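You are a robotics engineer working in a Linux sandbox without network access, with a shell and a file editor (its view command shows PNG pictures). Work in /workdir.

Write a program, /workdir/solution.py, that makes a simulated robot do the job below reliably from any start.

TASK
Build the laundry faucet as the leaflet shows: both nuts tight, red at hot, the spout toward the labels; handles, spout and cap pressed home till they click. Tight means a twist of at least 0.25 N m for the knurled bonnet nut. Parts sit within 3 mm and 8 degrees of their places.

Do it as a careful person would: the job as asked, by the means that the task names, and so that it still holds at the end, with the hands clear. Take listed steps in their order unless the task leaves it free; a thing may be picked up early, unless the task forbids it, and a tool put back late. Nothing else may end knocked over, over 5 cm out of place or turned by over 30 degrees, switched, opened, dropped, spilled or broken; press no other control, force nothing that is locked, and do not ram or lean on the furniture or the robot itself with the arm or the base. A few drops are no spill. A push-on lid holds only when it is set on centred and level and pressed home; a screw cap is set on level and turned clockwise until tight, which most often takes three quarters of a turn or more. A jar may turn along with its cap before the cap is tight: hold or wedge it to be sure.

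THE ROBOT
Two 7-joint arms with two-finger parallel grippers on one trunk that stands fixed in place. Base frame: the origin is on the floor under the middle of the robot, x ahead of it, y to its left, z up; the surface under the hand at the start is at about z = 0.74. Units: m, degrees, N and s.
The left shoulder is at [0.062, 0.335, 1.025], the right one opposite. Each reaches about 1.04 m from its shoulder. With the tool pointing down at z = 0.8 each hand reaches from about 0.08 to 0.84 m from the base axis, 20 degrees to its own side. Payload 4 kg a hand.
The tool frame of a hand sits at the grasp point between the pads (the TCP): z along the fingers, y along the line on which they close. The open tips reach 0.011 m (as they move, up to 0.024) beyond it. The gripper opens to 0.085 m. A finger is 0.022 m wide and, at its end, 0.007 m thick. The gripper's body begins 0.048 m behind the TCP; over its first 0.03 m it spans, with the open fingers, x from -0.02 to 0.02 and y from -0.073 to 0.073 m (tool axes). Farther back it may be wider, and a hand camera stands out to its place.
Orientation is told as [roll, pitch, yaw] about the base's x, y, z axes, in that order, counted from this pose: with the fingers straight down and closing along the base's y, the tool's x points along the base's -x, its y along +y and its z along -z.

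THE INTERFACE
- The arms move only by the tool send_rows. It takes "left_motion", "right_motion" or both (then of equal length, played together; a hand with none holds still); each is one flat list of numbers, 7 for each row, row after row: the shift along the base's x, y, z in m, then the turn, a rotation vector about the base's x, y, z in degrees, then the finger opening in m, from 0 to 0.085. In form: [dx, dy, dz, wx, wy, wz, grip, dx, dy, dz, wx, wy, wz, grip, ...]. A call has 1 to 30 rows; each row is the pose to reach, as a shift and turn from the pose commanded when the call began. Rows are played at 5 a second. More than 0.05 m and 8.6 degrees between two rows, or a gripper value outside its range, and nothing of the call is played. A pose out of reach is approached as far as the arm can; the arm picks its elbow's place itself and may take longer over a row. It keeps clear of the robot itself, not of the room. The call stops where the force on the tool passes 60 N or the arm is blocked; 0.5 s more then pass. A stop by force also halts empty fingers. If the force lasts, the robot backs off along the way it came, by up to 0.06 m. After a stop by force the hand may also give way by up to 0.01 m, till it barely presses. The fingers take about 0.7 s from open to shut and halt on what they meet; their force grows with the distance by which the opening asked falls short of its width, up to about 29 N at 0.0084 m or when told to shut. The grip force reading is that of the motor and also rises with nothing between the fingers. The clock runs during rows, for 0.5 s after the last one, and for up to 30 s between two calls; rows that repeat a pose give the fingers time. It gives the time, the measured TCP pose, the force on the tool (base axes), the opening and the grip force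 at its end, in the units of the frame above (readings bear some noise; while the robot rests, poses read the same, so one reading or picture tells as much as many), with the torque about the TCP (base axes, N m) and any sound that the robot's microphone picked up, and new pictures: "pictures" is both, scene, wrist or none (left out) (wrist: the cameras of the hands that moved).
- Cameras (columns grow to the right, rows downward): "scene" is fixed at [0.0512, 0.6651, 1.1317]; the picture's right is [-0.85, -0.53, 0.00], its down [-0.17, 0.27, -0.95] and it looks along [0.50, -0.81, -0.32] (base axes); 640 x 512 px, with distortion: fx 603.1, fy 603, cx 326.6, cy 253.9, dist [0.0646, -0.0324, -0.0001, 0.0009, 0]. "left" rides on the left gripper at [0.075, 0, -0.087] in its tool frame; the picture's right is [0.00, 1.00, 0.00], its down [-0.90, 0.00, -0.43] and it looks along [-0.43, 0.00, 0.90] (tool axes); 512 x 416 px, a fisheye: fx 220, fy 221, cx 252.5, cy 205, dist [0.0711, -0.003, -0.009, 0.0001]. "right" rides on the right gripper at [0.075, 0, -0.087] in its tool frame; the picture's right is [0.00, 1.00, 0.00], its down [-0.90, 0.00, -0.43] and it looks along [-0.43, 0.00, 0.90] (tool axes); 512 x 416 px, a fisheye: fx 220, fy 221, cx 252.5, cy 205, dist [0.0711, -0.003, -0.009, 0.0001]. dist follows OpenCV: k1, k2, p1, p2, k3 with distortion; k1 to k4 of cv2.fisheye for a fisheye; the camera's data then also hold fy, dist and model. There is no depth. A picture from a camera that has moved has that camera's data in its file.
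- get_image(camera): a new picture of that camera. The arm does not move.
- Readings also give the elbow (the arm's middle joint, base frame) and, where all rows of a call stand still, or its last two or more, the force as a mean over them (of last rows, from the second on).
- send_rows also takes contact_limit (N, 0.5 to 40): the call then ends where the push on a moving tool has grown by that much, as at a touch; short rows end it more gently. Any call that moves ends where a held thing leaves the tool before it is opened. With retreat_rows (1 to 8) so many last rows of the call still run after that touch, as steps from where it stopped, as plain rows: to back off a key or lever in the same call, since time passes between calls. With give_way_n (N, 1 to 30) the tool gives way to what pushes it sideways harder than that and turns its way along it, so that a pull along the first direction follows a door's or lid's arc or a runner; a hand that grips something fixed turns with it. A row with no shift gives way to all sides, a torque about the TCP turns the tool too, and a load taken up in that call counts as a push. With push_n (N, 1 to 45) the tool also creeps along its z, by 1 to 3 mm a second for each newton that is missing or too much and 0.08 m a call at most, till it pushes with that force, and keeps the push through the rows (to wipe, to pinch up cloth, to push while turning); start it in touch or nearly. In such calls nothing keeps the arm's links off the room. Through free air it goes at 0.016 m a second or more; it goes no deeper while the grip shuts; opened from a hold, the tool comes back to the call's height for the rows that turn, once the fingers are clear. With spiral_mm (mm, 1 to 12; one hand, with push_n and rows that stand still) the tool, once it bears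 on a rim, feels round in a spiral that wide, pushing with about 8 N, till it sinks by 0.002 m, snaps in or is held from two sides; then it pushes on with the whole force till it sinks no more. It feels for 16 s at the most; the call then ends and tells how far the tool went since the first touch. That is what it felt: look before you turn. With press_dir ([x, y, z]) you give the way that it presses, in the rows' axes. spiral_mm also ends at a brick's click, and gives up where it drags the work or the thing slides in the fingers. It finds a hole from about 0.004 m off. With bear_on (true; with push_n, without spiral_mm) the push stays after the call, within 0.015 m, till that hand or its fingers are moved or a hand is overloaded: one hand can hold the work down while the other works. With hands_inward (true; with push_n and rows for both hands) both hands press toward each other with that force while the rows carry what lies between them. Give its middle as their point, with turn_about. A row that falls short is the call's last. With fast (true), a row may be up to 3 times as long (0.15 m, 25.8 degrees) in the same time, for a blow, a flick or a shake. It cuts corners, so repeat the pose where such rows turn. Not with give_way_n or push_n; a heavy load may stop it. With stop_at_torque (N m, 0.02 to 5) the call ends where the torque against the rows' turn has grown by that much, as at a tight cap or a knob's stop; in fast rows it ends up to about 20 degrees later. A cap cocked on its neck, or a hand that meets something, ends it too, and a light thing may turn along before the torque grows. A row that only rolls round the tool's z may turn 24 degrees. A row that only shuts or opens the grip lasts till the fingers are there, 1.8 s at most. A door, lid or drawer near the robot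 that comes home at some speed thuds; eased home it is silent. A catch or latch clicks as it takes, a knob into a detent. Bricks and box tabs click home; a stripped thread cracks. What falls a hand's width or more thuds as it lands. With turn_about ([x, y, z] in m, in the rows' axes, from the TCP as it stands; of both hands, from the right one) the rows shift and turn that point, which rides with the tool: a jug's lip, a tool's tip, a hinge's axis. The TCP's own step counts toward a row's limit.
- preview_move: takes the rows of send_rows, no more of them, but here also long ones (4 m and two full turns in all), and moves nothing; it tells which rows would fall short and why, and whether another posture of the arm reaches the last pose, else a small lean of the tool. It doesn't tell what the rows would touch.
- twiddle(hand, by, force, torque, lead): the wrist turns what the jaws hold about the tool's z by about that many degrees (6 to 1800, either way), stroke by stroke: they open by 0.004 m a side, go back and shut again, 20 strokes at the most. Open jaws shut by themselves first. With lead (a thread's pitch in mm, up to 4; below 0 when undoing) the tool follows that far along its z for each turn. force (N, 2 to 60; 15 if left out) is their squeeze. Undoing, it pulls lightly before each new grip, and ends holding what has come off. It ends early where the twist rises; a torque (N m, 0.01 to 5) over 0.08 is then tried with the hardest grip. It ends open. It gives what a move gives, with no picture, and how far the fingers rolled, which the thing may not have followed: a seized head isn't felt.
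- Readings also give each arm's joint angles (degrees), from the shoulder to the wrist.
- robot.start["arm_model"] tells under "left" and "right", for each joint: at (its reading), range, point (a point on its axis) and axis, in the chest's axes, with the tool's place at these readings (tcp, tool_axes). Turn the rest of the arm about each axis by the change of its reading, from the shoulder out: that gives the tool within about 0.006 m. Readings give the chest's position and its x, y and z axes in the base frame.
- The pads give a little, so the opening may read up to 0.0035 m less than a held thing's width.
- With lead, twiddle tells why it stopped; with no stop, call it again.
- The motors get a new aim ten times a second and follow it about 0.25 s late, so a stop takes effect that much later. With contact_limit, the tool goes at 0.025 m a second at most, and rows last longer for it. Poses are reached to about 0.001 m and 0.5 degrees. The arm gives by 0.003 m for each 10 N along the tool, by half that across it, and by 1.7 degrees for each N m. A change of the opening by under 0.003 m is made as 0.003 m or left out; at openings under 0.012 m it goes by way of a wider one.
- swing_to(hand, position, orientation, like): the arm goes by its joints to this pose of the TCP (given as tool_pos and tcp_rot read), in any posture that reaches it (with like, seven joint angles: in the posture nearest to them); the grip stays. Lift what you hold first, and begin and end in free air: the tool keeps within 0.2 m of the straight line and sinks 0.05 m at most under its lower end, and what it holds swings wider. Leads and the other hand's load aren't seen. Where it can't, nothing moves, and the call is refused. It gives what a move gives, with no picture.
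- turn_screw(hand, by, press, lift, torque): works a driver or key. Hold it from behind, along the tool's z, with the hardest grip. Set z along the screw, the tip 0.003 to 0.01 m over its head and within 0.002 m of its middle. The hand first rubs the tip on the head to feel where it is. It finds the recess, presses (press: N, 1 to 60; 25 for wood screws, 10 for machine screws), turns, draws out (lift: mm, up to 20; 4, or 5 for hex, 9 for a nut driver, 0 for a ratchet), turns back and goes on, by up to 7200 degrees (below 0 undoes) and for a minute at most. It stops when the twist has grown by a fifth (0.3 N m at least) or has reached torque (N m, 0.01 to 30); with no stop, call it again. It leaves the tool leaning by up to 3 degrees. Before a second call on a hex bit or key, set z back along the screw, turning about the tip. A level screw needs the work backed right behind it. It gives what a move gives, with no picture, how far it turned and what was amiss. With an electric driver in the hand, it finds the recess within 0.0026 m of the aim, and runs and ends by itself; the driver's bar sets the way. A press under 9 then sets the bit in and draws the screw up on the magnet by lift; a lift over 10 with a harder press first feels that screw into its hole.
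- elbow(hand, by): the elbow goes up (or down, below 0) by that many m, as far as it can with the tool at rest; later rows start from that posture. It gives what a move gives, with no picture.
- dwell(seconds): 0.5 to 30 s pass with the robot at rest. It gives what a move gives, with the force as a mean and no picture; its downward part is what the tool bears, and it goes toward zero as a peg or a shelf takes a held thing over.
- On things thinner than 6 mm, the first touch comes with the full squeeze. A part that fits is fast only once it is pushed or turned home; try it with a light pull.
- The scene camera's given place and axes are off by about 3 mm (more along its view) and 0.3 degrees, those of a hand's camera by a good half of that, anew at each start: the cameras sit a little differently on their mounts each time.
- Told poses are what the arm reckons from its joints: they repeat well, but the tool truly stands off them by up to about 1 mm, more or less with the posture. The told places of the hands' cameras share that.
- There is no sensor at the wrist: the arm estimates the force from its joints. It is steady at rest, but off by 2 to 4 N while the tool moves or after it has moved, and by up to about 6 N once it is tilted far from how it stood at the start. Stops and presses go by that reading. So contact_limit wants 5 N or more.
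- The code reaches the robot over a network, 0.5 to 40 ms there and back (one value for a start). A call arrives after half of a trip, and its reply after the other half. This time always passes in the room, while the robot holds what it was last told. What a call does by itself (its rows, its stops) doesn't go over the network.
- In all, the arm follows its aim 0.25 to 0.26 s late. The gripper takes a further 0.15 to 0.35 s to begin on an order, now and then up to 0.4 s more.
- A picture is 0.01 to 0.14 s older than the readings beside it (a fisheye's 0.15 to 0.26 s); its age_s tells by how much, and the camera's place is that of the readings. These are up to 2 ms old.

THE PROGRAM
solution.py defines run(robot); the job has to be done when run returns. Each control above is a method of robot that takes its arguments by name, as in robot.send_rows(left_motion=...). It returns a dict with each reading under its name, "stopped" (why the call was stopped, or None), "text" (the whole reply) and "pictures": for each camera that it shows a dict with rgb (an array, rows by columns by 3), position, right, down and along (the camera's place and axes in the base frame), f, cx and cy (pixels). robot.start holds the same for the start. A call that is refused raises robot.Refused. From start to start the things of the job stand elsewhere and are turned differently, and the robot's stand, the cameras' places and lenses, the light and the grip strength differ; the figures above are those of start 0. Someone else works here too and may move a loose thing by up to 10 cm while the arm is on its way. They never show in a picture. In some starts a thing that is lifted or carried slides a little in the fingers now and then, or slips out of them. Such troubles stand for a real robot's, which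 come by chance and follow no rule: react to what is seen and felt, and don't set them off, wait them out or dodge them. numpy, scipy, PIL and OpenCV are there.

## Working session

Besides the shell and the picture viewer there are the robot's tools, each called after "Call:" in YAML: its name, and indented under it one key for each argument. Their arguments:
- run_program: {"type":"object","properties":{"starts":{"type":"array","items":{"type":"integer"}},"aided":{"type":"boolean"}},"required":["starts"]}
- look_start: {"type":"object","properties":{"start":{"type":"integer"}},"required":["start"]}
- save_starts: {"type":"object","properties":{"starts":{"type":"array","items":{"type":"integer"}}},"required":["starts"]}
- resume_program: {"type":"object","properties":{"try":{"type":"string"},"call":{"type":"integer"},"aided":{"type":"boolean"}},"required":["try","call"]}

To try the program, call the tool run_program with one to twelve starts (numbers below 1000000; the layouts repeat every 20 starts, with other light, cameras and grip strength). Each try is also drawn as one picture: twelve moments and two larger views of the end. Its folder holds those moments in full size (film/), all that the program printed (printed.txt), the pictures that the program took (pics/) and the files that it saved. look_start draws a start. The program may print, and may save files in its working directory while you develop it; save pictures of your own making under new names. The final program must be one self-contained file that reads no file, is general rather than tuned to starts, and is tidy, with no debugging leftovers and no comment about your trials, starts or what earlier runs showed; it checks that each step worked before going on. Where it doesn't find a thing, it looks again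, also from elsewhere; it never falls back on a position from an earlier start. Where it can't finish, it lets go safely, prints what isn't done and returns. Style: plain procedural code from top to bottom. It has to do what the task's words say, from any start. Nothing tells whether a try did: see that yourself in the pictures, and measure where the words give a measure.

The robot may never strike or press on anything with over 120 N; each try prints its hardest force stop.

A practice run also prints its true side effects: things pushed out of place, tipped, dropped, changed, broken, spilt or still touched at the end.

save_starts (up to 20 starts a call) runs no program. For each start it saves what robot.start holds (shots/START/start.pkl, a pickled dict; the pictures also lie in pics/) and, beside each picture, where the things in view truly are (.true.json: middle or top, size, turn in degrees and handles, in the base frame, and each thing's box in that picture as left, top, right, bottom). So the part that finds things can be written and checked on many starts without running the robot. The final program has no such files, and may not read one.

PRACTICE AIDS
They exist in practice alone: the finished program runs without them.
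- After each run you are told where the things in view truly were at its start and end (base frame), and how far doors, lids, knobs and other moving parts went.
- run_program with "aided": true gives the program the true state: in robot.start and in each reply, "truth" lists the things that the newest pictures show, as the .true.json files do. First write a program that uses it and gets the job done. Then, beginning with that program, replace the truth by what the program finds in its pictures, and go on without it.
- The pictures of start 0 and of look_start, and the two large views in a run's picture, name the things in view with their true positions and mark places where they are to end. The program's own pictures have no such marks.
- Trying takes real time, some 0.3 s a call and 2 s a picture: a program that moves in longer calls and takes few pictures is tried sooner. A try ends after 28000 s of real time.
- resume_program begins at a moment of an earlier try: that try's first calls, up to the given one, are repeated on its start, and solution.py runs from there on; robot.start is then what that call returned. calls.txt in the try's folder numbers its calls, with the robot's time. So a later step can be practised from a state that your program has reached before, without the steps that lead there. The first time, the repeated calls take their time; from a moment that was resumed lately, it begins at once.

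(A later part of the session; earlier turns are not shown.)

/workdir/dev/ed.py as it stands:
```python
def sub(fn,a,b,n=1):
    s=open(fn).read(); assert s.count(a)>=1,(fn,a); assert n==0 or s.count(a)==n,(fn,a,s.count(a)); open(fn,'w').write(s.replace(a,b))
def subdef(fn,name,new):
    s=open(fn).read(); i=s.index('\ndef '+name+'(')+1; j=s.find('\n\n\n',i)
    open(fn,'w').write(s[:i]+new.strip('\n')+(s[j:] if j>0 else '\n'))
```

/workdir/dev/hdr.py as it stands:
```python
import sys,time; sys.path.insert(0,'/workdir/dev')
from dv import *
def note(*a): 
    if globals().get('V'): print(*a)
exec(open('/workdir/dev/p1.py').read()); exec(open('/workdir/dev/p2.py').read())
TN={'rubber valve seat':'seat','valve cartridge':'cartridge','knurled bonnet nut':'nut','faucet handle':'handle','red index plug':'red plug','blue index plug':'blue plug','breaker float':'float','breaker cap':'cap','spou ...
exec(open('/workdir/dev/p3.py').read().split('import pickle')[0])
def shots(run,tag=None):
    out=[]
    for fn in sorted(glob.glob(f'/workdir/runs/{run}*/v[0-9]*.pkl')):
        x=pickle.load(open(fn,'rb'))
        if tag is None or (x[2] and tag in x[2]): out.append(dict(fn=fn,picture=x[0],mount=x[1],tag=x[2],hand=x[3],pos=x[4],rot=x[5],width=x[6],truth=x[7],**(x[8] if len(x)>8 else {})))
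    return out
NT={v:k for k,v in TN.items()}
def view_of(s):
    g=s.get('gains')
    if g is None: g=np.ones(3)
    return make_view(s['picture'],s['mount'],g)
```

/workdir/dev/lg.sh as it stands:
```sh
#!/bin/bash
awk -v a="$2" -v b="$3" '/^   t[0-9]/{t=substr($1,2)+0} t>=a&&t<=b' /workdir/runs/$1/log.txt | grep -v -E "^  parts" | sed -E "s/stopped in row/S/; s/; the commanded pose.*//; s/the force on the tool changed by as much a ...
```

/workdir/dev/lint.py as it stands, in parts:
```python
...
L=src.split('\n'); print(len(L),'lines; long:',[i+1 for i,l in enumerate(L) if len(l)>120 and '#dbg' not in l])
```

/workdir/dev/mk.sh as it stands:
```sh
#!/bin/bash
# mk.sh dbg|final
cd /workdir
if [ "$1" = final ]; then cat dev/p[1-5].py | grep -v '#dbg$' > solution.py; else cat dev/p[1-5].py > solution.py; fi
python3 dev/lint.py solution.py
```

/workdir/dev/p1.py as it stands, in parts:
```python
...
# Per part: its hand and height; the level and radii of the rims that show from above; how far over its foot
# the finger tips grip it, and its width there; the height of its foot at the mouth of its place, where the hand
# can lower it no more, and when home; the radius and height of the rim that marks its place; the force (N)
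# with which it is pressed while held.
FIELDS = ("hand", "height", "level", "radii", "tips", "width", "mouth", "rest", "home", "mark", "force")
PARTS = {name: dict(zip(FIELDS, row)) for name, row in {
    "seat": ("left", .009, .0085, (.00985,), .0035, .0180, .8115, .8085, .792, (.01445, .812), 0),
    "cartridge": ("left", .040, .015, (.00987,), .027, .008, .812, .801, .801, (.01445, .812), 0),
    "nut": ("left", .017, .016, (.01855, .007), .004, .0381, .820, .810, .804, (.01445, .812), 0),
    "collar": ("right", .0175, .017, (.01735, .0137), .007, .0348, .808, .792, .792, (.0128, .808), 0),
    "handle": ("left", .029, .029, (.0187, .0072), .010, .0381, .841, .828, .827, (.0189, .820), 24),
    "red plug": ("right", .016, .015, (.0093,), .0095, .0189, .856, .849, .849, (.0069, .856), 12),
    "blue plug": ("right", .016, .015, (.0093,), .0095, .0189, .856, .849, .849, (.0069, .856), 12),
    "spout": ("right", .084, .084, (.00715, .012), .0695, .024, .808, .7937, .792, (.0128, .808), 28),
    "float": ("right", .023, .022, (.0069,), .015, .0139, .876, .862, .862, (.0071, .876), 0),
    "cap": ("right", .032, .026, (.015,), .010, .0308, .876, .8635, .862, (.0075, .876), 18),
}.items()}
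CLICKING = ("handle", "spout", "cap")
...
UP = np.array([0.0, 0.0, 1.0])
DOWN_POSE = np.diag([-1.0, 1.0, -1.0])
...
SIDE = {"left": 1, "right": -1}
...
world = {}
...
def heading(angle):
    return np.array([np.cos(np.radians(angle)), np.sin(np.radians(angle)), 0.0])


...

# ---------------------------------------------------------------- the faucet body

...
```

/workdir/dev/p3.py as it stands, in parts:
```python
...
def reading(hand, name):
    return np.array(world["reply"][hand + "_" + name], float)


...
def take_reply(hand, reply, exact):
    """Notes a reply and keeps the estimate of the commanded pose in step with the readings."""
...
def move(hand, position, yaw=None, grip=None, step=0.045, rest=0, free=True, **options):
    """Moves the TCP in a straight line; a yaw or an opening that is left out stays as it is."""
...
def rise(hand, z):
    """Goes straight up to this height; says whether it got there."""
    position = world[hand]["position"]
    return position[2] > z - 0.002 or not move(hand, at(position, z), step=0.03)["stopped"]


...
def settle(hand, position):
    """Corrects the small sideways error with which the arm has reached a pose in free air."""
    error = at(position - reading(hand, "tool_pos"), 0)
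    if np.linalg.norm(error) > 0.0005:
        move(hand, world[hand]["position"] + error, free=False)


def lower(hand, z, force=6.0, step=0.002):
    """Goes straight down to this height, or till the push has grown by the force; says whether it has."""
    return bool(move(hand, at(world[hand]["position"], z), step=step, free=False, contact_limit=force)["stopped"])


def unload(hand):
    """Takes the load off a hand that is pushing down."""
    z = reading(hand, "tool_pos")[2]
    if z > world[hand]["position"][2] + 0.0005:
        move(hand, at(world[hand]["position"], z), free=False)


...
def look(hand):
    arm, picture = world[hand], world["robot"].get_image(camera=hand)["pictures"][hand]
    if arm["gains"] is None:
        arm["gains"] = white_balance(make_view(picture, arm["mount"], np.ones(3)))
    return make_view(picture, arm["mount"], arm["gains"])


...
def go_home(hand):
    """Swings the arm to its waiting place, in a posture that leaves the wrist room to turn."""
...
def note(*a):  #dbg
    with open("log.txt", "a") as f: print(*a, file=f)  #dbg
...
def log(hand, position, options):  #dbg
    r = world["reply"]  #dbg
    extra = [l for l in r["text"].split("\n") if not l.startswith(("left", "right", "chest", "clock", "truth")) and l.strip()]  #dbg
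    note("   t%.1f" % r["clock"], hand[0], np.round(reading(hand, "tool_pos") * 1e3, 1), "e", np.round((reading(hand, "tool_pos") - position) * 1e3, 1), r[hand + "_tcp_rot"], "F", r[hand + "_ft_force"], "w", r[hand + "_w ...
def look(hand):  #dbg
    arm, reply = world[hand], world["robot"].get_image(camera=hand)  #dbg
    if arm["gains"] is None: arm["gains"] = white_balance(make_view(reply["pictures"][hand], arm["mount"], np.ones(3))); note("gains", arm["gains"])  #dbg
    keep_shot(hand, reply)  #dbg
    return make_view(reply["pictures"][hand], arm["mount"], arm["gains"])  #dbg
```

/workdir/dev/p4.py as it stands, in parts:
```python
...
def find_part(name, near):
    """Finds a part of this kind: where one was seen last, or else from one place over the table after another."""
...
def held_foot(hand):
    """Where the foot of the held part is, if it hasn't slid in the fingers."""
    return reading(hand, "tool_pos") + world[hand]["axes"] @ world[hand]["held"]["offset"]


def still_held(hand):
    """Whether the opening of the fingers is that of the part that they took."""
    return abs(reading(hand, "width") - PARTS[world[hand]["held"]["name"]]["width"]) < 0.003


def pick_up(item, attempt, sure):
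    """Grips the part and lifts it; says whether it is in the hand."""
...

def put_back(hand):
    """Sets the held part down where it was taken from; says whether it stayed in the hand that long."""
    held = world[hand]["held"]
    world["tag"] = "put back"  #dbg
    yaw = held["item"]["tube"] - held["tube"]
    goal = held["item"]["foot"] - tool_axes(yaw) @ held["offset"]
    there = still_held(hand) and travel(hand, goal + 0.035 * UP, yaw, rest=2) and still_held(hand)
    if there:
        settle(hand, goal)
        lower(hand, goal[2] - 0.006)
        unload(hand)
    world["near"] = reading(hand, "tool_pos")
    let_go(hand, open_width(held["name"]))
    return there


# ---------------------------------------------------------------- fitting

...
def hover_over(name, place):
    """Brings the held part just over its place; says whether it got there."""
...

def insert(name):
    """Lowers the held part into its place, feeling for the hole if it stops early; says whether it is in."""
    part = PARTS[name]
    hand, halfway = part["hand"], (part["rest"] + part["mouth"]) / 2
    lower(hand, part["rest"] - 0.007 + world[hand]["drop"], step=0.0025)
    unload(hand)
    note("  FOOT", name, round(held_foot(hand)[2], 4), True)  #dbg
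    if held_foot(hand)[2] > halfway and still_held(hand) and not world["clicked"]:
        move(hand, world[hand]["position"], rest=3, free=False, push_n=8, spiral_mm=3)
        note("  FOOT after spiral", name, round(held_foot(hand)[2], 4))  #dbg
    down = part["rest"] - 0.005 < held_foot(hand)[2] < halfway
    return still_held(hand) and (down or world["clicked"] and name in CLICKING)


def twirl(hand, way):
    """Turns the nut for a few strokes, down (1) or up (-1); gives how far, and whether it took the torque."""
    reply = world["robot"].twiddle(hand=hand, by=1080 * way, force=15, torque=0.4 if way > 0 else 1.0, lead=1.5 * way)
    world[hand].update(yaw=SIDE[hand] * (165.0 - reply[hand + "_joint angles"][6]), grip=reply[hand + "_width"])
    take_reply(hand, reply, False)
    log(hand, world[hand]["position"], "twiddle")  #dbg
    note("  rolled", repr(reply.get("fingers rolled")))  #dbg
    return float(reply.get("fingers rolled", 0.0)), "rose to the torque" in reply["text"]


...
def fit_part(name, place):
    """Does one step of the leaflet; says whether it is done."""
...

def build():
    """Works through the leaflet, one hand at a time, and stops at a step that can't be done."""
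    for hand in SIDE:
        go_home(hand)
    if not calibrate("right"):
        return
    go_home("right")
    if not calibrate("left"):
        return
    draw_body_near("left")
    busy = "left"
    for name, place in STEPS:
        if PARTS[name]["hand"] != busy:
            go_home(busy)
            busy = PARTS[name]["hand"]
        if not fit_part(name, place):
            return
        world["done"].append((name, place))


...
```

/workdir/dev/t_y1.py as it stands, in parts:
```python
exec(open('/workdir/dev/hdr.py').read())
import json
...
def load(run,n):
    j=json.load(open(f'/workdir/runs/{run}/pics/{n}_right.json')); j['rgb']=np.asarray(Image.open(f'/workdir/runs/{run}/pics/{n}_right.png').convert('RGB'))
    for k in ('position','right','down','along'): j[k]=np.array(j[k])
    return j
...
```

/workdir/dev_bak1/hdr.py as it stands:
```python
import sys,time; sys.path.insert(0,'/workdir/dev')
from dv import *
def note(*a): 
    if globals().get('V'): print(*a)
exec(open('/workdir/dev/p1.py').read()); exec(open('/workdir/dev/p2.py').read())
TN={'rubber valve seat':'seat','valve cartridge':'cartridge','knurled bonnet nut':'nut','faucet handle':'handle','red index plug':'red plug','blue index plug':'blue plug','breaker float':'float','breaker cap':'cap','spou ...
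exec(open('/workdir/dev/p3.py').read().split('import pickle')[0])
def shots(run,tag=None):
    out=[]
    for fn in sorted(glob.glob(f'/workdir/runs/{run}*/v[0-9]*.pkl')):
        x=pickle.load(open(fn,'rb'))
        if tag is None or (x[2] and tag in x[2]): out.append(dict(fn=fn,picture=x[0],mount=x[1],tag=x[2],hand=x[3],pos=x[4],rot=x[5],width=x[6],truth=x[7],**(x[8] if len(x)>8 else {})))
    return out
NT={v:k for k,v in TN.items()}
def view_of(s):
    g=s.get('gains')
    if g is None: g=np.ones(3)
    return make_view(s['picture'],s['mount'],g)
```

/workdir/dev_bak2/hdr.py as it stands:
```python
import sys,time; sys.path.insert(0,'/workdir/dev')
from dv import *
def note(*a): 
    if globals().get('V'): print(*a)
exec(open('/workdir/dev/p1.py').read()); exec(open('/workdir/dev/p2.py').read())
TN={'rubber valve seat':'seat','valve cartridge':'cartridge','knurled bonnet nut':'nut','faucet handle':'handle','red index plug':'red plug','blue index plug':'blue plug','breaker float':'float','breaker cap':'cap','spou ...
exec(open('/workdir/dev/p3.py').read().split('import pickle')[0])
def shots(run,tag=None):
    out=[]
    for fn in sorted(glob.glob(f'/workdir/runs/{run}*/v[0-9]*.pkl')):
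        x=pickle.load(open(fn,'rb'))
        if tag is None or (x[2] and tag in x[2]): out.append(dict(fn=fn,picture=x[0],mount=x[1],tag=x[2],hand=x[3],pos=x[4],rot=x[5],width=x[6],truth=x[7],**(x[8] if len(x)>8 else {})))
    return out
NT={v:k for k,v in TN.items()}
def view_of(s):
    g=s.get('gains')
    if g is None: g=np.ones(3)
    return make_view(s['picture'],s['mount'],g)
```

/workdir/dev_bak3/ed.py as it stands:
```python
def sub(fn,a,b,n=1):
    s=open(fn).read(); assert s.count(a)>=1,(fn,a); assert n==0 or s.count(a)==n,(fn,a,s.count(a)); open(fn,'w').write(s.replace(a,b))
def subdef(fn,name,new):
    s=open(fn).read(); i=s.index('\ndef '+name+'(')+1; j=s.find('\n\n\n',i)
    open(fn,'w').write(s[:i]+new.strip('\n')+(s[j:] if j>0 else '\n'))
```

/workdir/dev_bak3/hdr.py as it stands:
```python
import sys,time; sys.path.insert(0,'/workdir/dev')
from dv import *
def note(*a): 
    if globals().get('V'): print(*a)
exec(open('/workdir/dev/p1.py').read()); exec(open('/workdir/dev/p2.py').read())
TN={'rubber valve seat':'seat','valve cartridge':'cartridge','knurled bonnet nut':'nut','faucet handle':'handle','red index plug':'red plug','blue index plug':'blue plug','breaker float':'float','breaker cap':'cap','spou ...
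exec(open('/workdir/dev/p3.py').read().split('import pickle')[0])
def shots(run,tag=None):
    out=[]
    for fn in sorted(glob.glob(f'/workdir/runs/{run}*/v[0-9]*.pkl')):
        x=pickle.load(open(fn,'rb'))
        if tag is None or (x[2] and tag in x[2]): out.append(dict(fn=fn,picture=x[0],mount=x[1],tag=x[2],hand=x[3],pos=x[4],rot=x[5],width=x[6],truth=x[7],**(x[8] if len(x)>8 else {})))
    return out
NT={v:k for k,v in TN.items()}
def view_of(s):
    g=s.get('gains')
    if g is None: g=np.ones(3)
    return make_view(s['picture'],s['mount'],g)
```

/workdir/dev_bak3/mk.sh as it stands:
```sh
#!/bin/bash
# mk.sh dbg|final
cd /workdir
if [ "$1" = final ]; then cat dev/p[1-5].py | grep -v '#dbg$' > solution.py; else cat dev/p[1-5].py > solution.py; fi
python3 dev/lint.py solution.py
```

```bash
cd /workdir && cat > dev/t_y2.py <<'E'
exec(open('/workdir/dev/hdr.py').read())
import re
rows=[]
for d in sorted(glob.glob('/workdir/runs/01[2-9]*')):
    try: L=open(d+'/log.txt').read()
    except: continue
    m=re.findall(r'shot (\d+) spout above',L)
    if not m: continue
    x=pickle.load(open(d+'/v%03d.pkl'%int(m[-1]),'rb'))
    if not x[7]: continue
    T={t['name']:t for t in x[7]}
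    if 'swing spout' not in T or 'faucet body' not in T: continue
    # the settled position right before lowering, and where it ended
    seg=L[L.index('shot %s spout above'%m[-1]):]
    tg=np.array([float(v) for v in re.search(r'above [\d.]+ \[([^\]]*)\]',seg).group(1).split()])
    b=T['faucet body']; h=np.array(T['swing spout']['handles'][0])
    ax=Rotation.from_euler('xyz',x[5],degrees=True).as_matrix()@DOWN_POSE
    foot=x[4]+ax@x[8]['held']['offset']
    e_hold=(h-foot)*[1,1,0]; e_body=(np.array(b['centre'])-tg)*[1,1,0]
    tube=heading(x[8]['body'][2]-90); fw=ax[:,0]
    f=re.search(r'FOOT spout ([\d.]+)',seg)
    rows.append([e_hold@fw,e_hold@tube,e_body@fw,e_body@tube])
    print(d[-12:],'yaw %6.1f'%x[5][2],'hold',np.round(np.array(rows[-1][:2])*1e3,1),'body',np.round(np.array(rows[-1][2:])*1e3,1),'miss',np.round((np.array(rows[-1][:2])-rows[-1][2:])*1e3,1),f and f.group(1))
R=np.array(rows)*1e3; print(R.mean(0),R.std(0),(R[:,:2]-R[:,2:]).mean(0),(R[:,:2]-R[:,2:]).std(0))
E
python3 dev/t_y2.py
```

```text
/012_start68 yaw -158.4 hold [ 0.3 -0.6] body [ 0.8 -0.3] miss [-0.6 -0.2] 0.7933
/012_start75 yaw  163.6 hold [-0.4  0.8] body [-0.3  0.5] miss [-0.1  0.3] 0.7937
/012_start76 yaw  -97.2 hold [ 1.  -0.2] body [ 0.9 -0.8] miss [0.1 0.6] 0.7937
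/012_start77 yaw  159.6 hold [0.6 0.1] body [-0.2 -0. ] miss [0.8 0.1] 0.794
014_start100 yaw -159.8 hold [ 2.5 -0.5] body [ 2.4 -0.3] miss [ 0.1 -0.2] 0.7933
014_start101 yaw -179.2 hold [ 0.8 -0.5] body [-0.2 -0.2] miss [ 1.  -0.3] 0.7937
014_start103 yaw  -97.6 hold [ 1.1 -0.4] body [0.6 0.4] miss [ 0.6 -0.8] 0.7935
014_start104 yaw  138.9 hold [-0.  -0.3] body [ 0.  -0.6] miss [-0.1  0.3] 0.7936
014_start105 yaw -117.5 hold [1.1 0.4] body [-0.8  1.1] miss [ 1.9 -0.7] 0.7938
014_start106 yaw  127.3 hold [ 0.3 -0.6] body [-1.3  0.7] miss [ 1.6 -1.3] 0.7939
014_start107 yaw -154.7 hold [-1.5  0.4] body [-0.8 -0.1] miss [-0.7  0.4] 0.7938
014_start116 yaw  -93.8 hold [-0.2  0.4] body [0.2 1.4] miss [-0.4 -1.1] 0.7935
/014_start98 yaw -110.7 hold [-0.5  0.1] body [1.3 0.5] miss [-1.7 -0.4] 0.7937
/014_start99 yaw -108.5 hold [-0.6  0.3] body [-0.4  1. ] miss [-0.2 -0.7] 0.8081
015_start102 yaw   88.5 hold [-1.3  0.3] body [-1.5  0.8] miss [ 0.2 -0.4] 0.7938
015_start108 yaw -158.0 hold [0.5 0.5] body [ 0.1 -0.5] miss [0.4 1. ] 0.7936
015_start109 yaw  171.4 hold [ 0.7 -0.5] body [-0.  -0.2] miss [ 0.7 -0.4] 0.7961
015_start110 yaw -164.1 hold [-0.8 -0.7] body [ 0.3 -1.9] miss [-1.1  1.2] 0.7938
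015_start111 yaw  162.6 hold [ 0.8 -0. ] body [ 0.5 -0.6] miss [0.4 0.5] 0.7935
015_start112 yaw  176.8 hold [0.9 1. ] body [-0.9  1.4] miss [ 1.8 -0.3] 0.7937
015_start113 yaw  -92.7 hold [ 0.6 -0.7] body [ 1.4 -1.5] miss [-0.8  0.8] 0.8079
015_start114 yaw  103.1 hold [-0.1  0. ] body [1.1 0.9] miss [-1.3 -0.9] 0.7937
015_start115 yaw  163.8 hold [0.2 0.8] body [-0.7  0.2] miss [0.9 0.6] 0.7934
015_start117 yaw  159.3 hold [0.3 0.7] body [-2.2  1.5] miss [ 2.5 -0.8] 0.81
015_start128 yaw -157.9 hold [ 0.8 -0.6] body [0.1 0.7] miss [ 0.7 -1.3] 0.7977
015_start136 yaw  -93.5 hold [ 0.8 -0. ] body [1.1 0.8] miss [-0.2 -0.8] 0.8122
016_start140 yaw -160.1 hold [-0.4 -0.4] body [0. 0.] miss [-0.4 -0.4] 0.7934
016_start143 yaw -109.7 hold [-0.8  0.4] body [ 0.2 -1.1] miss [-1.   1.5] 0.7936
016_start144 yaw  127.2 hold [-0.  -0.1] body [-1.3  0.4] miss [ 1.2 -0.5] 0.7936
016_start145 yaw -129.4 hold [ 1.4 -0.4] body [0.3 0.7] miss [ 1.1 -1.1] 0.7939
016_start146 yaw  115.5 hold [0.4 0.3] body [-0.8 -0.4] miss [1.3 0.7] 0.7935
016_start147 yaw -148.1 hold [-0.9 -1. ] body [ 0.2 -0.9] miss [-1.1 -0. ] 0.7982
016_start148 yaw -170.1 hold [-0.3 -0.4] body [-0.  -0.8] miss [-0.3  0.4] 0.7938
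016_start149 yaw  171.0 hold [-0.1  0.5] body [-0.4  0.7] miss [ 0.3 -0.2] 0.7935
016_start150 yaw -160.2 hold [ 2.4 -0.5] body [-1.1 -0.4] miss [ 3.5 -0.1] 0.8148
016_start156 yaw  -93.0 hold [-0.6  0.6] body [0.2 1.5] miss [-0.8 -0.9] 0.7939
016_start158 yaw -123.0 hold [ 1.7 -0.6] body [ 0.8 -1.1] miss [0.8 0.5] 0.7986
016_start159 yaw -108.2 hold [1.7 0.3] body [1.6 3.2] miss [ 0.1 -2.8] 0.8101
017_start109 yaw  170.9 hold [1.1 0.1] body [0.6 1.1] miss [ 0.5 -1. ] 0.7936
017_start128 yaw -158.0 hold [ 2.2 -0.9] body [2.1 1.3] miss [ 0.1 -2.2] 0.7939
017_start136 yaw  -93.4 hold [-0.  -0.4] body [0.7 1.1] miss [-0.7 -1.5] 0.7933
017_start147 yaw -154.4 hold [ 0.7 -0.4] body [0.4 0.5] miss [ 0.3 -0.9] 0.7938
017_start150 yaw -164.3 hold [0.1 0.3] body [-0.8 -0.6] miss [0.9 1. ] 0.7987
017_start158 yaw -114.2 hold [1.3 0.7] body [-0.1  0.5] miss [1.4 0.3] 0.7931
017_start161 yaw -179.0 hold [0.8 0. ] body [0.3 0. ] miss [ 0.5 -0. ] 0.7938
017_start162 yaw   88.1 hold [ 0.3 -0.6] body [-0.9 -0.2] miss [ 1.1 -0.3] 0.7936
017_start171 yaw  162.8 hold [0.9 0.2] body [-0.6 -0.1] miss [1.5 0.3] 0.7936
017_start172 yaw  177.0 hold [-0.1 -0. ] body [ 0.9 -1.1] miss [-0.9  1. ] 0.7957
017_start177 yaw  159.2 hold [ 0.8 -0.2] body [0.4 1.3] miss [ 0.4 -1.4] 0.7934
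019_start242 yaw   88.5 hold [ 0.7 -0.2] body [-1.5  0.5] miss [ 2.2 -0.7] 0.7938
[ 0.42 -0.05  0.05  0.22] [0.86 0.49 0.93 0.92] [ 0.37 -0.26] [1.04 0.86]
```

```bash
cd /workdir && cat > /tmp/e1.py <<'E'
exec(open('/workdir/dev/ed.py').read())
P='/workdir/dev/p4.py'
print(open(P).read()[open(P).read().index('def put_back'):open(P).read().index('# ---------------------------------------------------------------- fitting')])
s=open(P).read(); print(s[s.index('def insert'):s.index('def twirl')]); print(s[s.index('def build'):])
E
python3 /tmp/e1.py; grep -n "" runs/019_start242/calls.txt | awk '$2>670 && $2<690' | tr '\n' ';'; grep -n "lean" dev_bak2/p3.py | cut -c1-200
```

```text
def put_back(hand):
    """Sets the held part down where it was taken from; says whether it stayed in the hand that long."""
    held = world[hand]["held"]
    world["tag"] = "put back"  #dbg
    yaw = held["item"]["tube"] - held["tube"]
    goal = held["item"]["foot"] - tool_axes(yaw) @ held["offset"]
    there = still_held(hand) and travel(hand, goal + 0.035 * UP, yaw, rest=2) and still_held(hand)
    if there:
        settle(hand, goal)
        lower(hand, goal[2] - 0.006)
        unload(hand)
    world["near"] = reading(hand, "tool_pos")
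    let_go(hand, open_width(held["name"]))
    return there



def insert(name):
    """Lowers the held part into its place, feeling for the hole if it stops early; says whether it is in."""
    part = PARTS[name]
    hand, halfway = part["hand"], (part["rest"] + part["mouth"]) / 2
    lower(hand, part["rest"] - 0.007 + world[hand]["drop"], step=0.0025)
    unload(hand)
    note("  FOOT", name, round(held_foot(hand)[2], 4), True)  #dbg
    if held_foot(hand)[2] > halfway and still_held(hand) and not world["clicked"]:
        move(hand, world[hand]["position"], rest=3, free=False, push_n=8, spiral_mm=3)
        note("  FOOT after spiral", name, round(held_foot(hand)[2], 4))  #dbg
    down = part["rest"] - 0.005 < held_foot(hand)[2] < halfway
    return still_held(hand) and (down or world["clicked"] and name in CLICKING)



def build():
    """Works through the leaflet, one hand at a time, and stops at a step that can't be done."""
    for hand in SIDE:
        go_home(hand)
    if not calibrate("right"):
        return
    go_home("right")
    if not calibrate("left"):
        return
    draw_body_near("left")
    busy = "left"
    for name, place in STEPS:
        if PARTS[name]["hand"] != busy:
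            go_home(busy)
            busy = PARTS[name]["hand"]
        if not fit_part(name, place):
            return
        world["done"].append((name, place))


def run(robot):
    world.update(robot=robot, reply=robot.start, body=None, loose=[], done=[], clicked=False, near=None,
                 tops={"hot": VALVE_TOP, "middle": CENTRE_TOP, "cold": VALVE_TOP})
    for hand in SIDE:
        axes = measured_axes(hand)
        world[hand] = {"position": reading(hand, "tool_pos"), "axes": axes, "yaw": bearing(axes[:, 1]) - 90,
                       "grip": 0.085, "samples": 0, "free": True, "mount": np.zeros(6), "gains": None,
                       "drop": tip_length(0), "held": None}
    world["test"] = int(reading("left", "tool_pos")[0] * 1e4 + 0.5) % 3  #dbg
    try:
        build()
    except robot.Refused as refusal:
        print("The robot refused a move:", refusal)
    for hand in SIDE:
        if world[hand]["held"]:
            put_back(hand)
        if reading(hand, "tool_pos")[2] < 1.02:
            go_home(hand)
    missing = [f"{name} ({place})" for name, place in STEPS if (name, place) not in world["done"]]
    print("Not done: " + ", ".join(missing) if missing else "The faucet is built.")
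DEV = True  #dbg

348:348 671.0 s send_rows;349:349 672.9 s send_rows;350:350 673.6 s send_rows;351:351 676.3 s send_rows;352:352 677.8 s send_rows;353:353 677.8 s get_image;354:354 678.9 s send_rows;355:355 679.9 s send_rows;356:356 681.2 s send_rows;357:357 681.2 s get_image;358:358 682.9 s send_rows;359:359 684.3 s send_rows;360:360 684.3 s get_image;361:361 685.8 s send_rows;362:362 688.9 s send_rows;5:def tool_axes(yaw, lean=0.0):
6:    """The tool's axes at this yaw, leaned about the line on which the fingers close."""
7:    return turn(UP * yaw) @ turn([0, lean, 0]) @ DOWN_POSE
43:def move(hand, position, yaw=None, grip=None, lean=None, step=0.045, rest=0, free=True, **options):
46:    yaw, lean = arm["yaw"] if yaw is None else yaw, arm["lean"] if lean is None else lean
48:    start, start_yaw, start_lean = arm["position"], arm["yaw"], arm["lean"]
49:    angle = np.hypot(yaw - start_yaw, lean - start_lean)
55:            angles = start_yaw + share * (yaw - start_yaw), start_lean + share * (lean - start_lean)
60:        arm.update(position=point, yaw=angles[0], lean=angles[1], axes=tool_axes(*angles))
164:    world[hand].update(yaw=90.0 * side, lean=0.0)
```

```bash
cd /workdir && ls dev/p?.py && cat > /tmp/e2.py <<'E'
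exec(open('/workdir/dev/ed.py').read())
P='/workdir/dev/p4.py'; P1='/workdir/dev/p1.py'
sub(P1,'''# the finger tips grip it, and its width there; the height of its foot at the mouth of its place, where the hand
# can lower it no more, and when home; the radius and height of the rim that marks its place; the force (N)
# with which it is pressed while held.''','''# the finger tips grip it, and its width there; the height of its foot once it has entered its place, where the hand
# can lower it no more, and when home; the radius and height of the rim that marks its place; the force (N)
# with which it is pressed while held.''')
sub(P1,'"mouth"','"entered"')
for a,b in (('.0180, .8115,','.0180, .810,'),('.008, .812, .801,','.008, .8065, .801,'),('.0381, .820,','.0381, .816,'),('.0348, .808,','.0348, .802,'),('.0381, .841,','.0381, .837,'),('.024, .808, .7937','.024, .804, .7937'),('.0139, .876,','.0139, .870,'),('.0308, .876,','.0308, .871,')): sub(P1,a,b)
sub(P1,'.0189, .856, .849,','.0189, .8525, .849,',2)
sub(P,'''def put_back(hand):''','''def dab_for_hole(hand, entered):
    """Dabs the held part down round the spot where it stopped, ever wider, till its foot sinks under this height."""
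    touch = world[hand]["position"]
    for count in range(2, 26):
        note("  DAB", count - 2, np.round(held_foot(hand), 4))  #dbg
        if held_foot(hand)[2] < entered or not still_held(hand):
            return
        above = touch + 0.008 * UP + 0.0014 * np.sqrt(count) * heading(137.5 * count)
        rise(hand, above[2])
        move(hand, above)
        settle(hand, above)
        lower(hand, touch[2] - 0.025)
        unload(hand)


def put_back(hand):''')
sub(P,'''        lower(hand, goal[2] - 0.006)
        unload(hand)
''','''        lower(hand, goal[2] - 0.006)
        unload(hand)
        if held["name"] == "spout":
            dab_for_hole(hand, held["item"]["foot"][2] + 0.012)
''')
subdef(P,'insert','''
def insert(name):
    """Lowers the held part into its place, feeling for the hole if it stops early; says whether it is in."""
    part = PARTS[name]
    hand = part["hand"]
    lower(hand, part["rest"] - 0.007 + world[hand]["drop"], step=0.0025)
    unload(hand)
    note("  FOOT", name, round(held_foot(hand)[2], 4), True)  #dbg
    if held_foot(hand)[2] > part["entered"] and still_held(hand) and not world["clicked"]:
        if name == "spout":
            dab_for_hole(hand, part["entered"])
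        else:
            move(hand, world[hand]["position"], rest=3, free=False, push_n=8, spiral_mm=3)
        note("  FOOT after spiral", name, round(held_foot(hand)[2], 4))  #dbg
    down = part["rest"] - 0.005 < held_foot(hand)[2] < part["entered"]
    return still_held(hand) and (down or world["clicked"] and name in CLICKING)
''')
sub(P,'''    world["test"] = int(reading("left", "tool_pos")[0] * 1e4 + 0.5) % 3  #dbg
    try:
        build()''','''    try:
        if robot.start["clock"] > 5: return resumed()  #dbg
        build()''')
E
python3 /tmp/e2.py && cat > dev/mkres.py <<'E'
# mkres.py RUN 'step name' place hookfile : embeds the program's state at that step of a logged run
import sys,glob,pickle,re,numpy as np
run,name,place,hook=sys.argv[1:5]
d=glob.glob('/workdir/runs/'+run+'*')[0]; L=open(d+'/log.txt').read()
i=L.index(f'STEP {name} {place} 0'); t=float(re.findall(r'^   t([\d.]+)',L[:i],re.M)[-1]); n=int(re.search(r'shot (\d+)',L[i:]).group(1))
st={}
for k in range(1,n+1):
    x=pickle.load(open(d+'/v%03d.pkl'%k,'rb')); st[x[3]]=(x[1].tolist(),np.array(x[8]['gains']).tolist())
calls=[l.split() for l in open(d+'/calls.txt') if l[0].isdigit()]
call=max(int(c[0]) for c in calls if float(c[1])<=t+0.11)
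src=f'''def resumed():
    for hand,(m,g) in {st!r}.items():
        world[hand].update(mount=np.array(m), gains=np.array(g), yaw=SIDE[hand]*(165.0-world["reply"][hand+"_joint angles"][6]), grip=float(reading(hand,"width")))
        take_reply(hand, world["reply"], False)
    world.update(body=np.array({x[8]['body'].tolist()!r}), tops={x[8]['tops']!r}, done={x[8]['done']!r})
'''+''.join('    '+l for l in open(hook))
open('/workdir/dev/p5.py','w').write(''.join(l+'  #dbg\n' for l in src.split('\n') if l.strip()))
print(d.split('/')[-1],'call',call,'t',t)
E
cat > dev/h1.py <<'E'
hand="right"; real_settle=settle
rng=np.random.default_rng(1)
for k,(size,where) in enumerate(((0.003,"body"),(0.005,"body"),(0.004,"stand"),(0.004,"body"),(0.006,"stand"))):
    item=find_part("spout",world["near"]); world["near"]=None if item is None else item["foot"]
    if item is None: print("no spout"); return
    print(k,"picked",pick_up(item,0,False)); err=size*heading(rng.uniform(0,360))
    if where=="stand":
        world[hand]["held"]["item"]["foot"]=item["foot"]+err; note("HOOK stand",err)
    else:
        print(" hover",hover_over("spout","middle")); move(hand,world[hand]["position"]+err); note("HOOK body",err)
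        print(" inserted",err,insert("spout"),held_foot(hand),world["clicked"])
    put_back(hand); look(hand)
    print(" ",[(t["centre"],t["yaw"],t["tilt"]) for t in world["robot"].get_image(camera=hand)["truth"] if t["name"] in ("swing spout","faucet body")])
print(fit_part("spout","middle"))
E
python3 dev/mkres.py 019 spout middle dev/h1.py && dev/mk.sh dbg
```

```text
dev/p1.py
dev/p2.py
dev/p3.py
dev/p4.py
019_start242 call 349 t 672.9
unused top: []
resumed unused {'real_settle'}
1125 lines; long: []
```

Call:
resume_program:
  try: "019_start242"
  call: 349
  aided: true

```text
start 242: the program crashed; ended at 673 s after 2 calls; force stops 0; side effects: tap button is still touched; picture: runs/023_start242/film.png
truly, at the start (base frame, m): faucet body middle [0.593, 0.004, 0.776], turned 88.0 degrees; rubber valve seat middle [0.44, 0.35, 0.748], turned -94.0 degrees; valve cartridge middle [0.504, 0.345, 0.764], turned -94.0 degrees; red index plug middle [0.462, -0.179, 0.752], turned -95.0 degrees; rubber valve seat middle [0.434, 0.265, 0.748], turned -94.0 degrees; valve cartridge middle [0.499, 0.261, 0.764], turned -94.0 degrees; blue index plug middle [0.457, -0.239, 0.752], turned -95.0 degrees; spout collar middle [0.665, -0.206, 0.753], turned -95.0 degrees; breaker float middle [0.595, -0.2, 0.755], turned -95.0 degrees; knurled bonnet nut middle [0.572, 0.341, 0.752], turned -94.0 degrees; faucet handle middle [0.647, 0.336, 0.758], turned -94.0 degrees; knurled bonnet nut middle [0.567, 0.256, 0.752], turned -94.0 degrees; faucet handle middle [0.642, 0.251, 0.758], turned -94.0 degrees; swing spout middle [0.583, -0.33, 0.786], turned -95.0 degrees; breaker cap middle [0.524, -0.21, 0.76], turned -95.0 degrees; teal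 spout tray middle [0.56, -0.258, 0.757], turned -95.0 degrees
truly, at the end (base frame, m): faucet body middle [0.594, 0.004, 0.776], turned 88.0 degrees; rubber valve seat middle [0.595, 0.056, 0.796], turned -102.0 degrees; valve cartridge middle [0.596, 0.055, 0.821], turned -99.0 degrees; red index plug middle [0.593, -0.046, 0.857], turned -97.0 degrees; rubber valve seat middle [0.593, -0.046, 0.796], turned -94.0 degrees; valve cartridge middle [0.592, -0.046, 0.821], turned -98.0 degrees; blue index plug middle [0.596, 0.055, 0.857], turned -97.0 degrees; spout collar middle [0.594, 0.004, 0.801], turned -97.0 degrees; breaker float middle [0.595, -0.2, 0.755], turned -95.0 degrees; knurled bonnet nut middle [0.592, -0.047, 0.812], turned -138.0 degrees; faucet handle middle [0.596, 0.055, 0.842], turned -96.0 degrees; knurled bonnet nut middle [0.595, 0.055, 0.812], turned -123.0 degrees; faucet handle middle [0.592, -0.046, 0.842], turned -96.0 degrees; swing spout middle [0.583, -0.33, 0.786], turned -95.0 degrees; breaker cap middle [0.524, -0.21, 0.76], turned -95.0 degrees; teal valve tray middle [0.542, 0.308, 0.746], turned -94.0 degrees
The robot refused a move: row 1 steps farther than a row can; nothing moved
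Traceback (most recent call last):
  File "solution.py", line 1102, in run
    go_home(hand)
    ~~~~~~~^^^^^^
  File "solution.py", line 571, in go_home
    rise(hand, cruise_height(hand) + 0.06)
    ~~~~^^^^^^^^^^^^^^^^^^^^^^^^^^^^^^^^^^
  File "solution.py", line 485, in rise
    return position[2] > z - 0.002 or not move(hand, at(position, z), step=0.03)["stopped"]
                                          ~~~~^^^^^^^^^^^^^^^^^^^^^^^^^^^^^^^^^^
  File "solution.py", line 469, in move
    reply = world["robot"].send_rows(**{hand + "_motion": [float(v) for v in rows]}, pictures="none", **options)
Refused: row 1 steps farther than a row can; nothing moved
```

```bash
cd /workdir && cat > /tmp/e3.py <<'E'
exec(open('/workdir/dev/ed.py').read())
P='/workdir/dev/p4.py'
sub('/workdir/dev/mkres.py','take_reply(hand, world["reply"], False)','take_reply(hand, dict(world["reply"], text=""), False)')
sub(P,'''    try:
        if robot.start["clock"] > 5: return resumed()  #dbg
        build()
    except robot.Refused as refusal:
        print("The robot refused a move:", refusal)
    for hand in SIDE:
        if world[hand]["held"]:
            put_back(hand)
        if reading(hand, "tool_pos")[2] < 1.02:
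            go_home(hand)
''','''    if robot.start["clock"] > 5: globals()["build"] = resumed  #dbg
    for stage in (build, withdraw):
        try:
            stage()
        except robot.Refused as refusal:
            print("The robot refused a move:", refusal)
''')
sub(P,'''def run(robot):''','''def withdraw():
    """Sets down what is still held and takes both hands clear."""
    for hand in SIDE:
        if world[hand]["held"]:
            put_back(hand)
        if reading(hand, "tool_pos")[2] < 1.02:
            go_home(hand)


def run(robot):''')
E
python3 /tmp/e3.py; sed -i 's/; real_settle=settle//' dev/h1.py; python3 dev/mkres.py 019 spout middle dev/h1.py && dev/mk.sh dbg
```

```text
019_start242 call 349 t 672.9
unused top: []
1130 lines; long: []
```

Call:
resume_program:
  try: "019_start242"
  call: 349
  aided: true

```text
start 242: the program ran to its end; ended at 1040 s after 292 calls; force stops 0; side effects: none; picture: runs/024_start242/film.png
truly, at the start (base frame, m): faucet body middle [0.593, 0.004, 0.776], turned 88.0 degrees; rubber valve seat middle [0.44, 0.35, 0.748], turned -94.0 degrees; valve cartridge middle [0.504, 0.345, 0.764], turned -94.0 degrees; red index plug middle [0.462, -0.179, 0.752], turned -95.0 degrees; rubber valve seat middle [0.434, 0.265, 0.748], turned -94.0 degrees; valve cartridge middle [0.499, 0.261, 0.764], turned -94.0 degrees; blue index plug middle [0.457, -0.239, 0.752], turned -95.0 degrees; spout collar middle [0.665, -0.206, 0.753], turned -95.0 degrees; breaker float middle [0.595, -0.2, 0.755], turned -95.0 degrees; knurled bonnet nut middle [0.572, 0.341, 0.752], turned -94.0 degrees; faucet handle middle [0.647, 0.336, 0.758], turned -94.0 degrees; knurled bonnet nut middle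 [0.567, 0.256, 0.752], turned -94.0 degrees; faucet handle middle [0.642, 0.251, 0.758], turned -94.0 degrees; swing spout middle [0.583, -0.33, 0.786], turned -95.0 degrees; breaker cap middle [0.524, -0.21, 0.76], turned -95.0 degrees; teal spout tray middle [0.56, -0.258, 0.757], turned -95.0 degrees
truly, at the end (base frame, m): faucet body middle [0.594, 0.004, 0.776], turned 88.0 degrees; red index plug middle [0.593, -0.046, 0.857], turned -97.0 degrees; blue index plug middle [0.596, 0.055, 0.857], turned -97.0 degrees; spout collar middle [0.594, 0.004, 0.801], turned -97.0 degrees; breaker float middle [0.591, -0.201, 0.755], turned -96.0 degrees; knurled bonnet nut middle [0.592, -0.046, 0.812], turned -138.0 degrees; faucet handle middle [0.596, 0.055, 0.842], turned -96.0 degrees; knurled bonnet nut middle [0.595, 0.055, 0.812], turned -123.0 degrees; faucet handle middle [0.592, -0.046, 0.842], turned -96.0 degrees; swing spout middle [0.656, 0.005, 0.834], turned 91.0 degrees; breaker cap middle [0.52, -0.209, 0.76], turned -96.0 degrees; teal valve tray middle [0.542, 0.308, 0.746], turned -94.0 degrees; teal spout tray middle [0.555, -0.257, 0.757], turned -96.0 degrees; hand towel middle [0.127, -0.632, 0.996], its own corners [[0.308, -0.622, 0.824], [-0.042, -0.627, 0.824], [-0.05, -0.653, 0.852], [0.293, -0.647, 0.852]], 7% lying open
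0 picked True
 hover True
 inserted [-0.00299173 -0.00022263  0.        ] True [0.59300779 0.00522795 0.7936    ] False
  [([0.594, 0.004, 0.776], 88.0, 0), ([0.58, -0.33, 0.786], -94.0, 0)]
1 picked True
 hover True
 inserted [ 0.00475976 -0.00153122  0.        ] True [0.5940102  0.00408083 0.7935    ] False
  [([0.594, 0.004, 0.776], 88.0, 0), ([0.58, -0.331, 0.786], -95.0, 0)]
2 picked True
  [([0.594, 0.004, 0.776], 88.0, 0), ([0.58, -0.33, 0.786], -94.0, 0)]
3 picked True
 hover True
 inserted [ 0.0037936 -0.0012683  0.       ] True [0.59391058 0.00420689 0.7938    ] False
  [([0.594, 0.004, 0.776], 88.0, 0), ([0.578, -0.331, 0.786], -95.0, 0)]
4 picked True
  [([0.594, 0.004, 0.776], 88.0, 0), ([0.577, -0.33, 0.786], -95.0, 0)]
True
Not done: spout (middle), float (middle), cap (middle)
```

```bash
cd /workdir && grep -E "DAB|HOOK|STEP|FOOT|slid|heard" runs/024_start242/log.txt | cut -c1-150 | tr '\n' '|' | sed 's/  */ /g'; echo; awk '/HOOK body/{c++} c==2' runs/024_start242/log.txt | head -30 | sed -E "s/stopped in row/S/; s/; the commanded pose.*//; s/the force on the tool changed by as much as was asked/TOUCH/; s/\([a-z]+ hand\): //; s/'contact_limit'/CL/; s/  +/ /g"
```

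```text
 slide 1.5 0.66|HOOK body [-0.00299173 -0.00022263 0. ]| FOOT spout 0.8099 True| DAB 0 [0.5899 0.0036 0.8099]| DAB 1 [0.5901 0.0008 0.8101]| DAB 2 [0.593 0.0052 0.7936]| FOOT after spiral spout 0.7936| DAB 0 [ 0.644 -0.3355 0.7584]| DAB 1 [ 0.6444 -0.3367 0.7598]| DAB 2 [ 0.645 -0.3331 0.7614]| DAB 3 [ 0.6419 -0.3355 0.7442]| slide 1.8 0.68|HOOK body [ 0.00475976 -0.00153122 0. ]| FOOT spout 0.81 True| DAB 0 [0.598 0.0025 0.81 ]| DAB 1 [0.598 0.0001 0.8102]| DAB 2 [0.6 0.0041 0.8102]| DAB 3 [0.5953 0.0018 0.81 ]| DAB 4 [ 0.6005 -0. 0.8101]| DAB 5 [0.5962 0.0057 0.8085]| DAB 6 [ 0.5958 -0.0018 0.8101]| DAB 7 [0.602 0.0039 0.8102]| DAB 8 [0.594 0.0041 0.7935]| FOOT after spiral spout 0.7935| DAB 0 [ 0.6424 -0.3357 0.7439]|HOOK stand [0.00246828 0.00314763 0. ]| DAB 0 [ 0.6445 -0.3331 0.7617]| DAB 1 [ 0.6449 -0.335 0.7615]| DAB 2 [ 0.6466 -0.3312 0.7615]| DAB 3 [ 0.6424 -0.3335 0.7444]| slide 1.4 0.67|HOOK body [ 0.0037936 -0.0012683 0. ]| FOOT spout 0.8102 True| DAB 0 [0.5986 0.0027 0.8102]| DAB 1 [0.5989 0.0007 0.8103]| DAB 2 [0.5998 0.0044 0.8102]| DAB 3 [0.5956 0.0021 0.8102]| DAB 4 [0.6006 0.0009 0.8102]| DAB 5 [0.5972 0.006 0.8102]| DAB 6 [ 0.5963 -0.0005 0.8101]| DAB 7 [0.6014 0.0041 0.8102]| DAB 8 [0.5939 0.0042 0.7938]| FOOT after spiral spout 0.7938| DAB 0 [ 0.6418 -0.3344 0.7584]| DAB 1 [ 0.6424 -0.336 0.7605]| DAB 2 [ 0.6437 -0.3332 0.7615]| DAB 3 [ 0.6398 -0.3355 0.7439]|HOOK stand [-0.0022728 0.00555287 0. ]| DAB 0 [ 0.6383 -0.3297 0.7618]| DAB 1 [ 0.6379 -0.3323 0.7614]| DAB 2 [ 0.6397 -0.3279 0.7617]| DAB 3 [ 0.6351 -0.3305 0.7617]| DAB 4 [ 0.6411 -0.3316 0.7616]| DAB 5 [ 0.637 -0.3262 0.7618]| DAB 6 [ 0.6365 -0.3335 0.7615]| DAB 7 [ 0.6418 -0.3287 0.7615]| DAB 8 [ 0.6343 -0.3284 0.7617]| DAB 9 [ 0.6394 -0.3347 0.7443]|STEP spout middle 0| slide 5.9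 0.71| slid [3. 2.1 5.9] 1.2| slide 5.2 0.67| slid [3.6 1.8 5.2] 1.1| FOOT spout 0.7924 True| t1025.2 r [595.2 7.7 886.7] e [-0. 0.5 18. ] [-0.1, -0.2, 83.6] F [-5.7, -5.3, 25.0] w 0.0235 29.9 {'contact_limit': 28} heard: snap|
HOOK body [ 0.00475976 -0.00153122 0. ]
 t763.7 r [598. 2.2 904. ] e [-0.1 0.6 24. ] [0.0, -0.1, 87.9] F [1.3, -0.7, 0.0] w 0.0241 29.4 {CL: 6.0} S 11 TOUCH
 FOOT spout 0.81 True
 DAB 0 [0.598 0.0025 0.81 ]
 t764.6 r [598. 1.6 912. ] e [-0.1 0. 0. ] [0.1, 0.1, 87.9] F [0.8, -0.7, -2.0] w 0.0241 29.7 
 t765.3 r [598.2 -0.5 911.6] e [-0. -0.1 -0.4] [0.1, 0.0, 87.9] F [0.6, -0.4, -1.6] w 0.0241 29.5 
 t767.4 r [598. -0.2 904.2] e [-0.2 0.2 25.2] [0.0, 0.0, 87.9] F [0.5, -0.9, 1.2] w 0.0241 29.5 {CL: 6.0} S 8 TOUCH
 DAB 1 [0.598 0.0001 0.8102]
 t768.2 r [598.3 -0.2 911.8] e [ 0.1 0.2 -0.2] [0.1, 0.1, 87.9] F [0.4, -0.8, -1.2] w 0.0241 30.1 
 t769.0 r [599.7 3.9 912.3] e [0.2 0.4 0.3] [0.1, 0.1, 88.0] F [0.0, -0.7, -0.1] w 0.0241 29.7 
 t771.0 r [600. 3.8 904.2] e [ 0.4 0.2 25.2] [0.1, 0.1, 87.9] F [0.2, -0.7, 0.8] w 0.0241 29.9 {CL: 6.0} S 7 TOUCH
 DAB 2 [0.6 0.0041 0.8102]
 t771.7 r [599.6 3.3 912. ] e [ 0. -0.3 0. ] [0.1, 0.1, 87.9] F [0.2, -0.2, -0.7] w 0.0241 29.3 
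 t772.4 r [595.6 1.5 912.3] e [0.3 0.4 0.3] [0.0, 0.0, 87.9] F [0.6, 0.1, -1.2] w 0.0241 29.7 
 t774.4 r [595.3 1.5 904. ] e [-0.1 0.3 25. ] [0.0, 0.0, 87.9] F [0.2, -0.3, 1.1] w 0.0241 29.5 {CL: 6.0} S 7 TOUCH
 DAB 3 [0.5953 0.0018 0.81 ]
 t775.1 r [594.8 0.9 911.8] e [-0.6 -0.3 -0.2] [0.1, 0.1, 87.9] F [-0.3, -0.9, -1.8] w 0.0241 29.4 
 t775.8 r [600.8 -0.4 911.2] e [ 0.1 -0.3 -0.8] [0.2, 0.0, 87.9] F [-0.2, -1.0, -1.7] w 0.0241 29.6 
 t777.9 r [600.5 -0.3 904.1] e [-0.2 -0.2 25.1] [0.0, 0.0, 87.9] F [0.1, -0.9, 0.8] w 0.0241 29.8 {CL: 6.0} S 8 TOUCH
 DAB 4 [ 0.6005 -0. 0.8101]
 t778.6 r [600.8 -0.2 911.3] e [ 0.1 -0.1 -0.7] [0.1, 0.1, 87.9] F [0.8, -1.2, -1.6] w 0.0241 29.3 
 t779.3 r [597.6 5.2 912. ] e [0.4 0.3 0. ] [0.1, 0.1, 88.0] F [0.6, -2.2, -1.7] w 0.0241 29.7 
 t780.0 r [597.3 5.3 912.4] e [0.5 0.7 0.4] [0.1, 0.0, 87.9] F [0.7, -2.3, -1.5] w 0.0241 30.4 
 t782.1 r [596.2 5.4 902.5] e [-0.6 0.8 23.5] [0.4, 0.1, 88.0] F [-1.1, -1.5, 1.0] w 0.0241 30.4 {CL: 6.0} S 8 TOUCH
 DAB 5 [0.5962 0.0057 0.8085]
 t782.9 r [596.7 4.4 911.7] e [-0.1 -0.2 -0.3] [0.1, 0.1, 87.9] F [0.8, -1.5, -2.1] w 0.0241 29.7 
 t783.6 r [596.9 -1.3 912.5] e [0.5 0.4 0.5] [0.1, 0.0, 87.9] F [0.7, -0.4, -1.4] w 0.0241 29.8 
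 t784.3 r [596.2 -2. 911.6] e [ 0.3 0. -0.5] [0.1, 0.0, 87.9] F [0.5, -0.3, -1.4] w 0.0241 29.8 
 t786.3 r [595.8 -2.1 904.1] e [-0.1 -0.1 25.1] [0.0, 0.0, 87.9] F [0.4, -1.0, 1.0] w 0.0241 29.7 {CL: 6.0} S 7 TOUCH
 DAB 6 [ 0.5958 -0.0018 0.8101]
```

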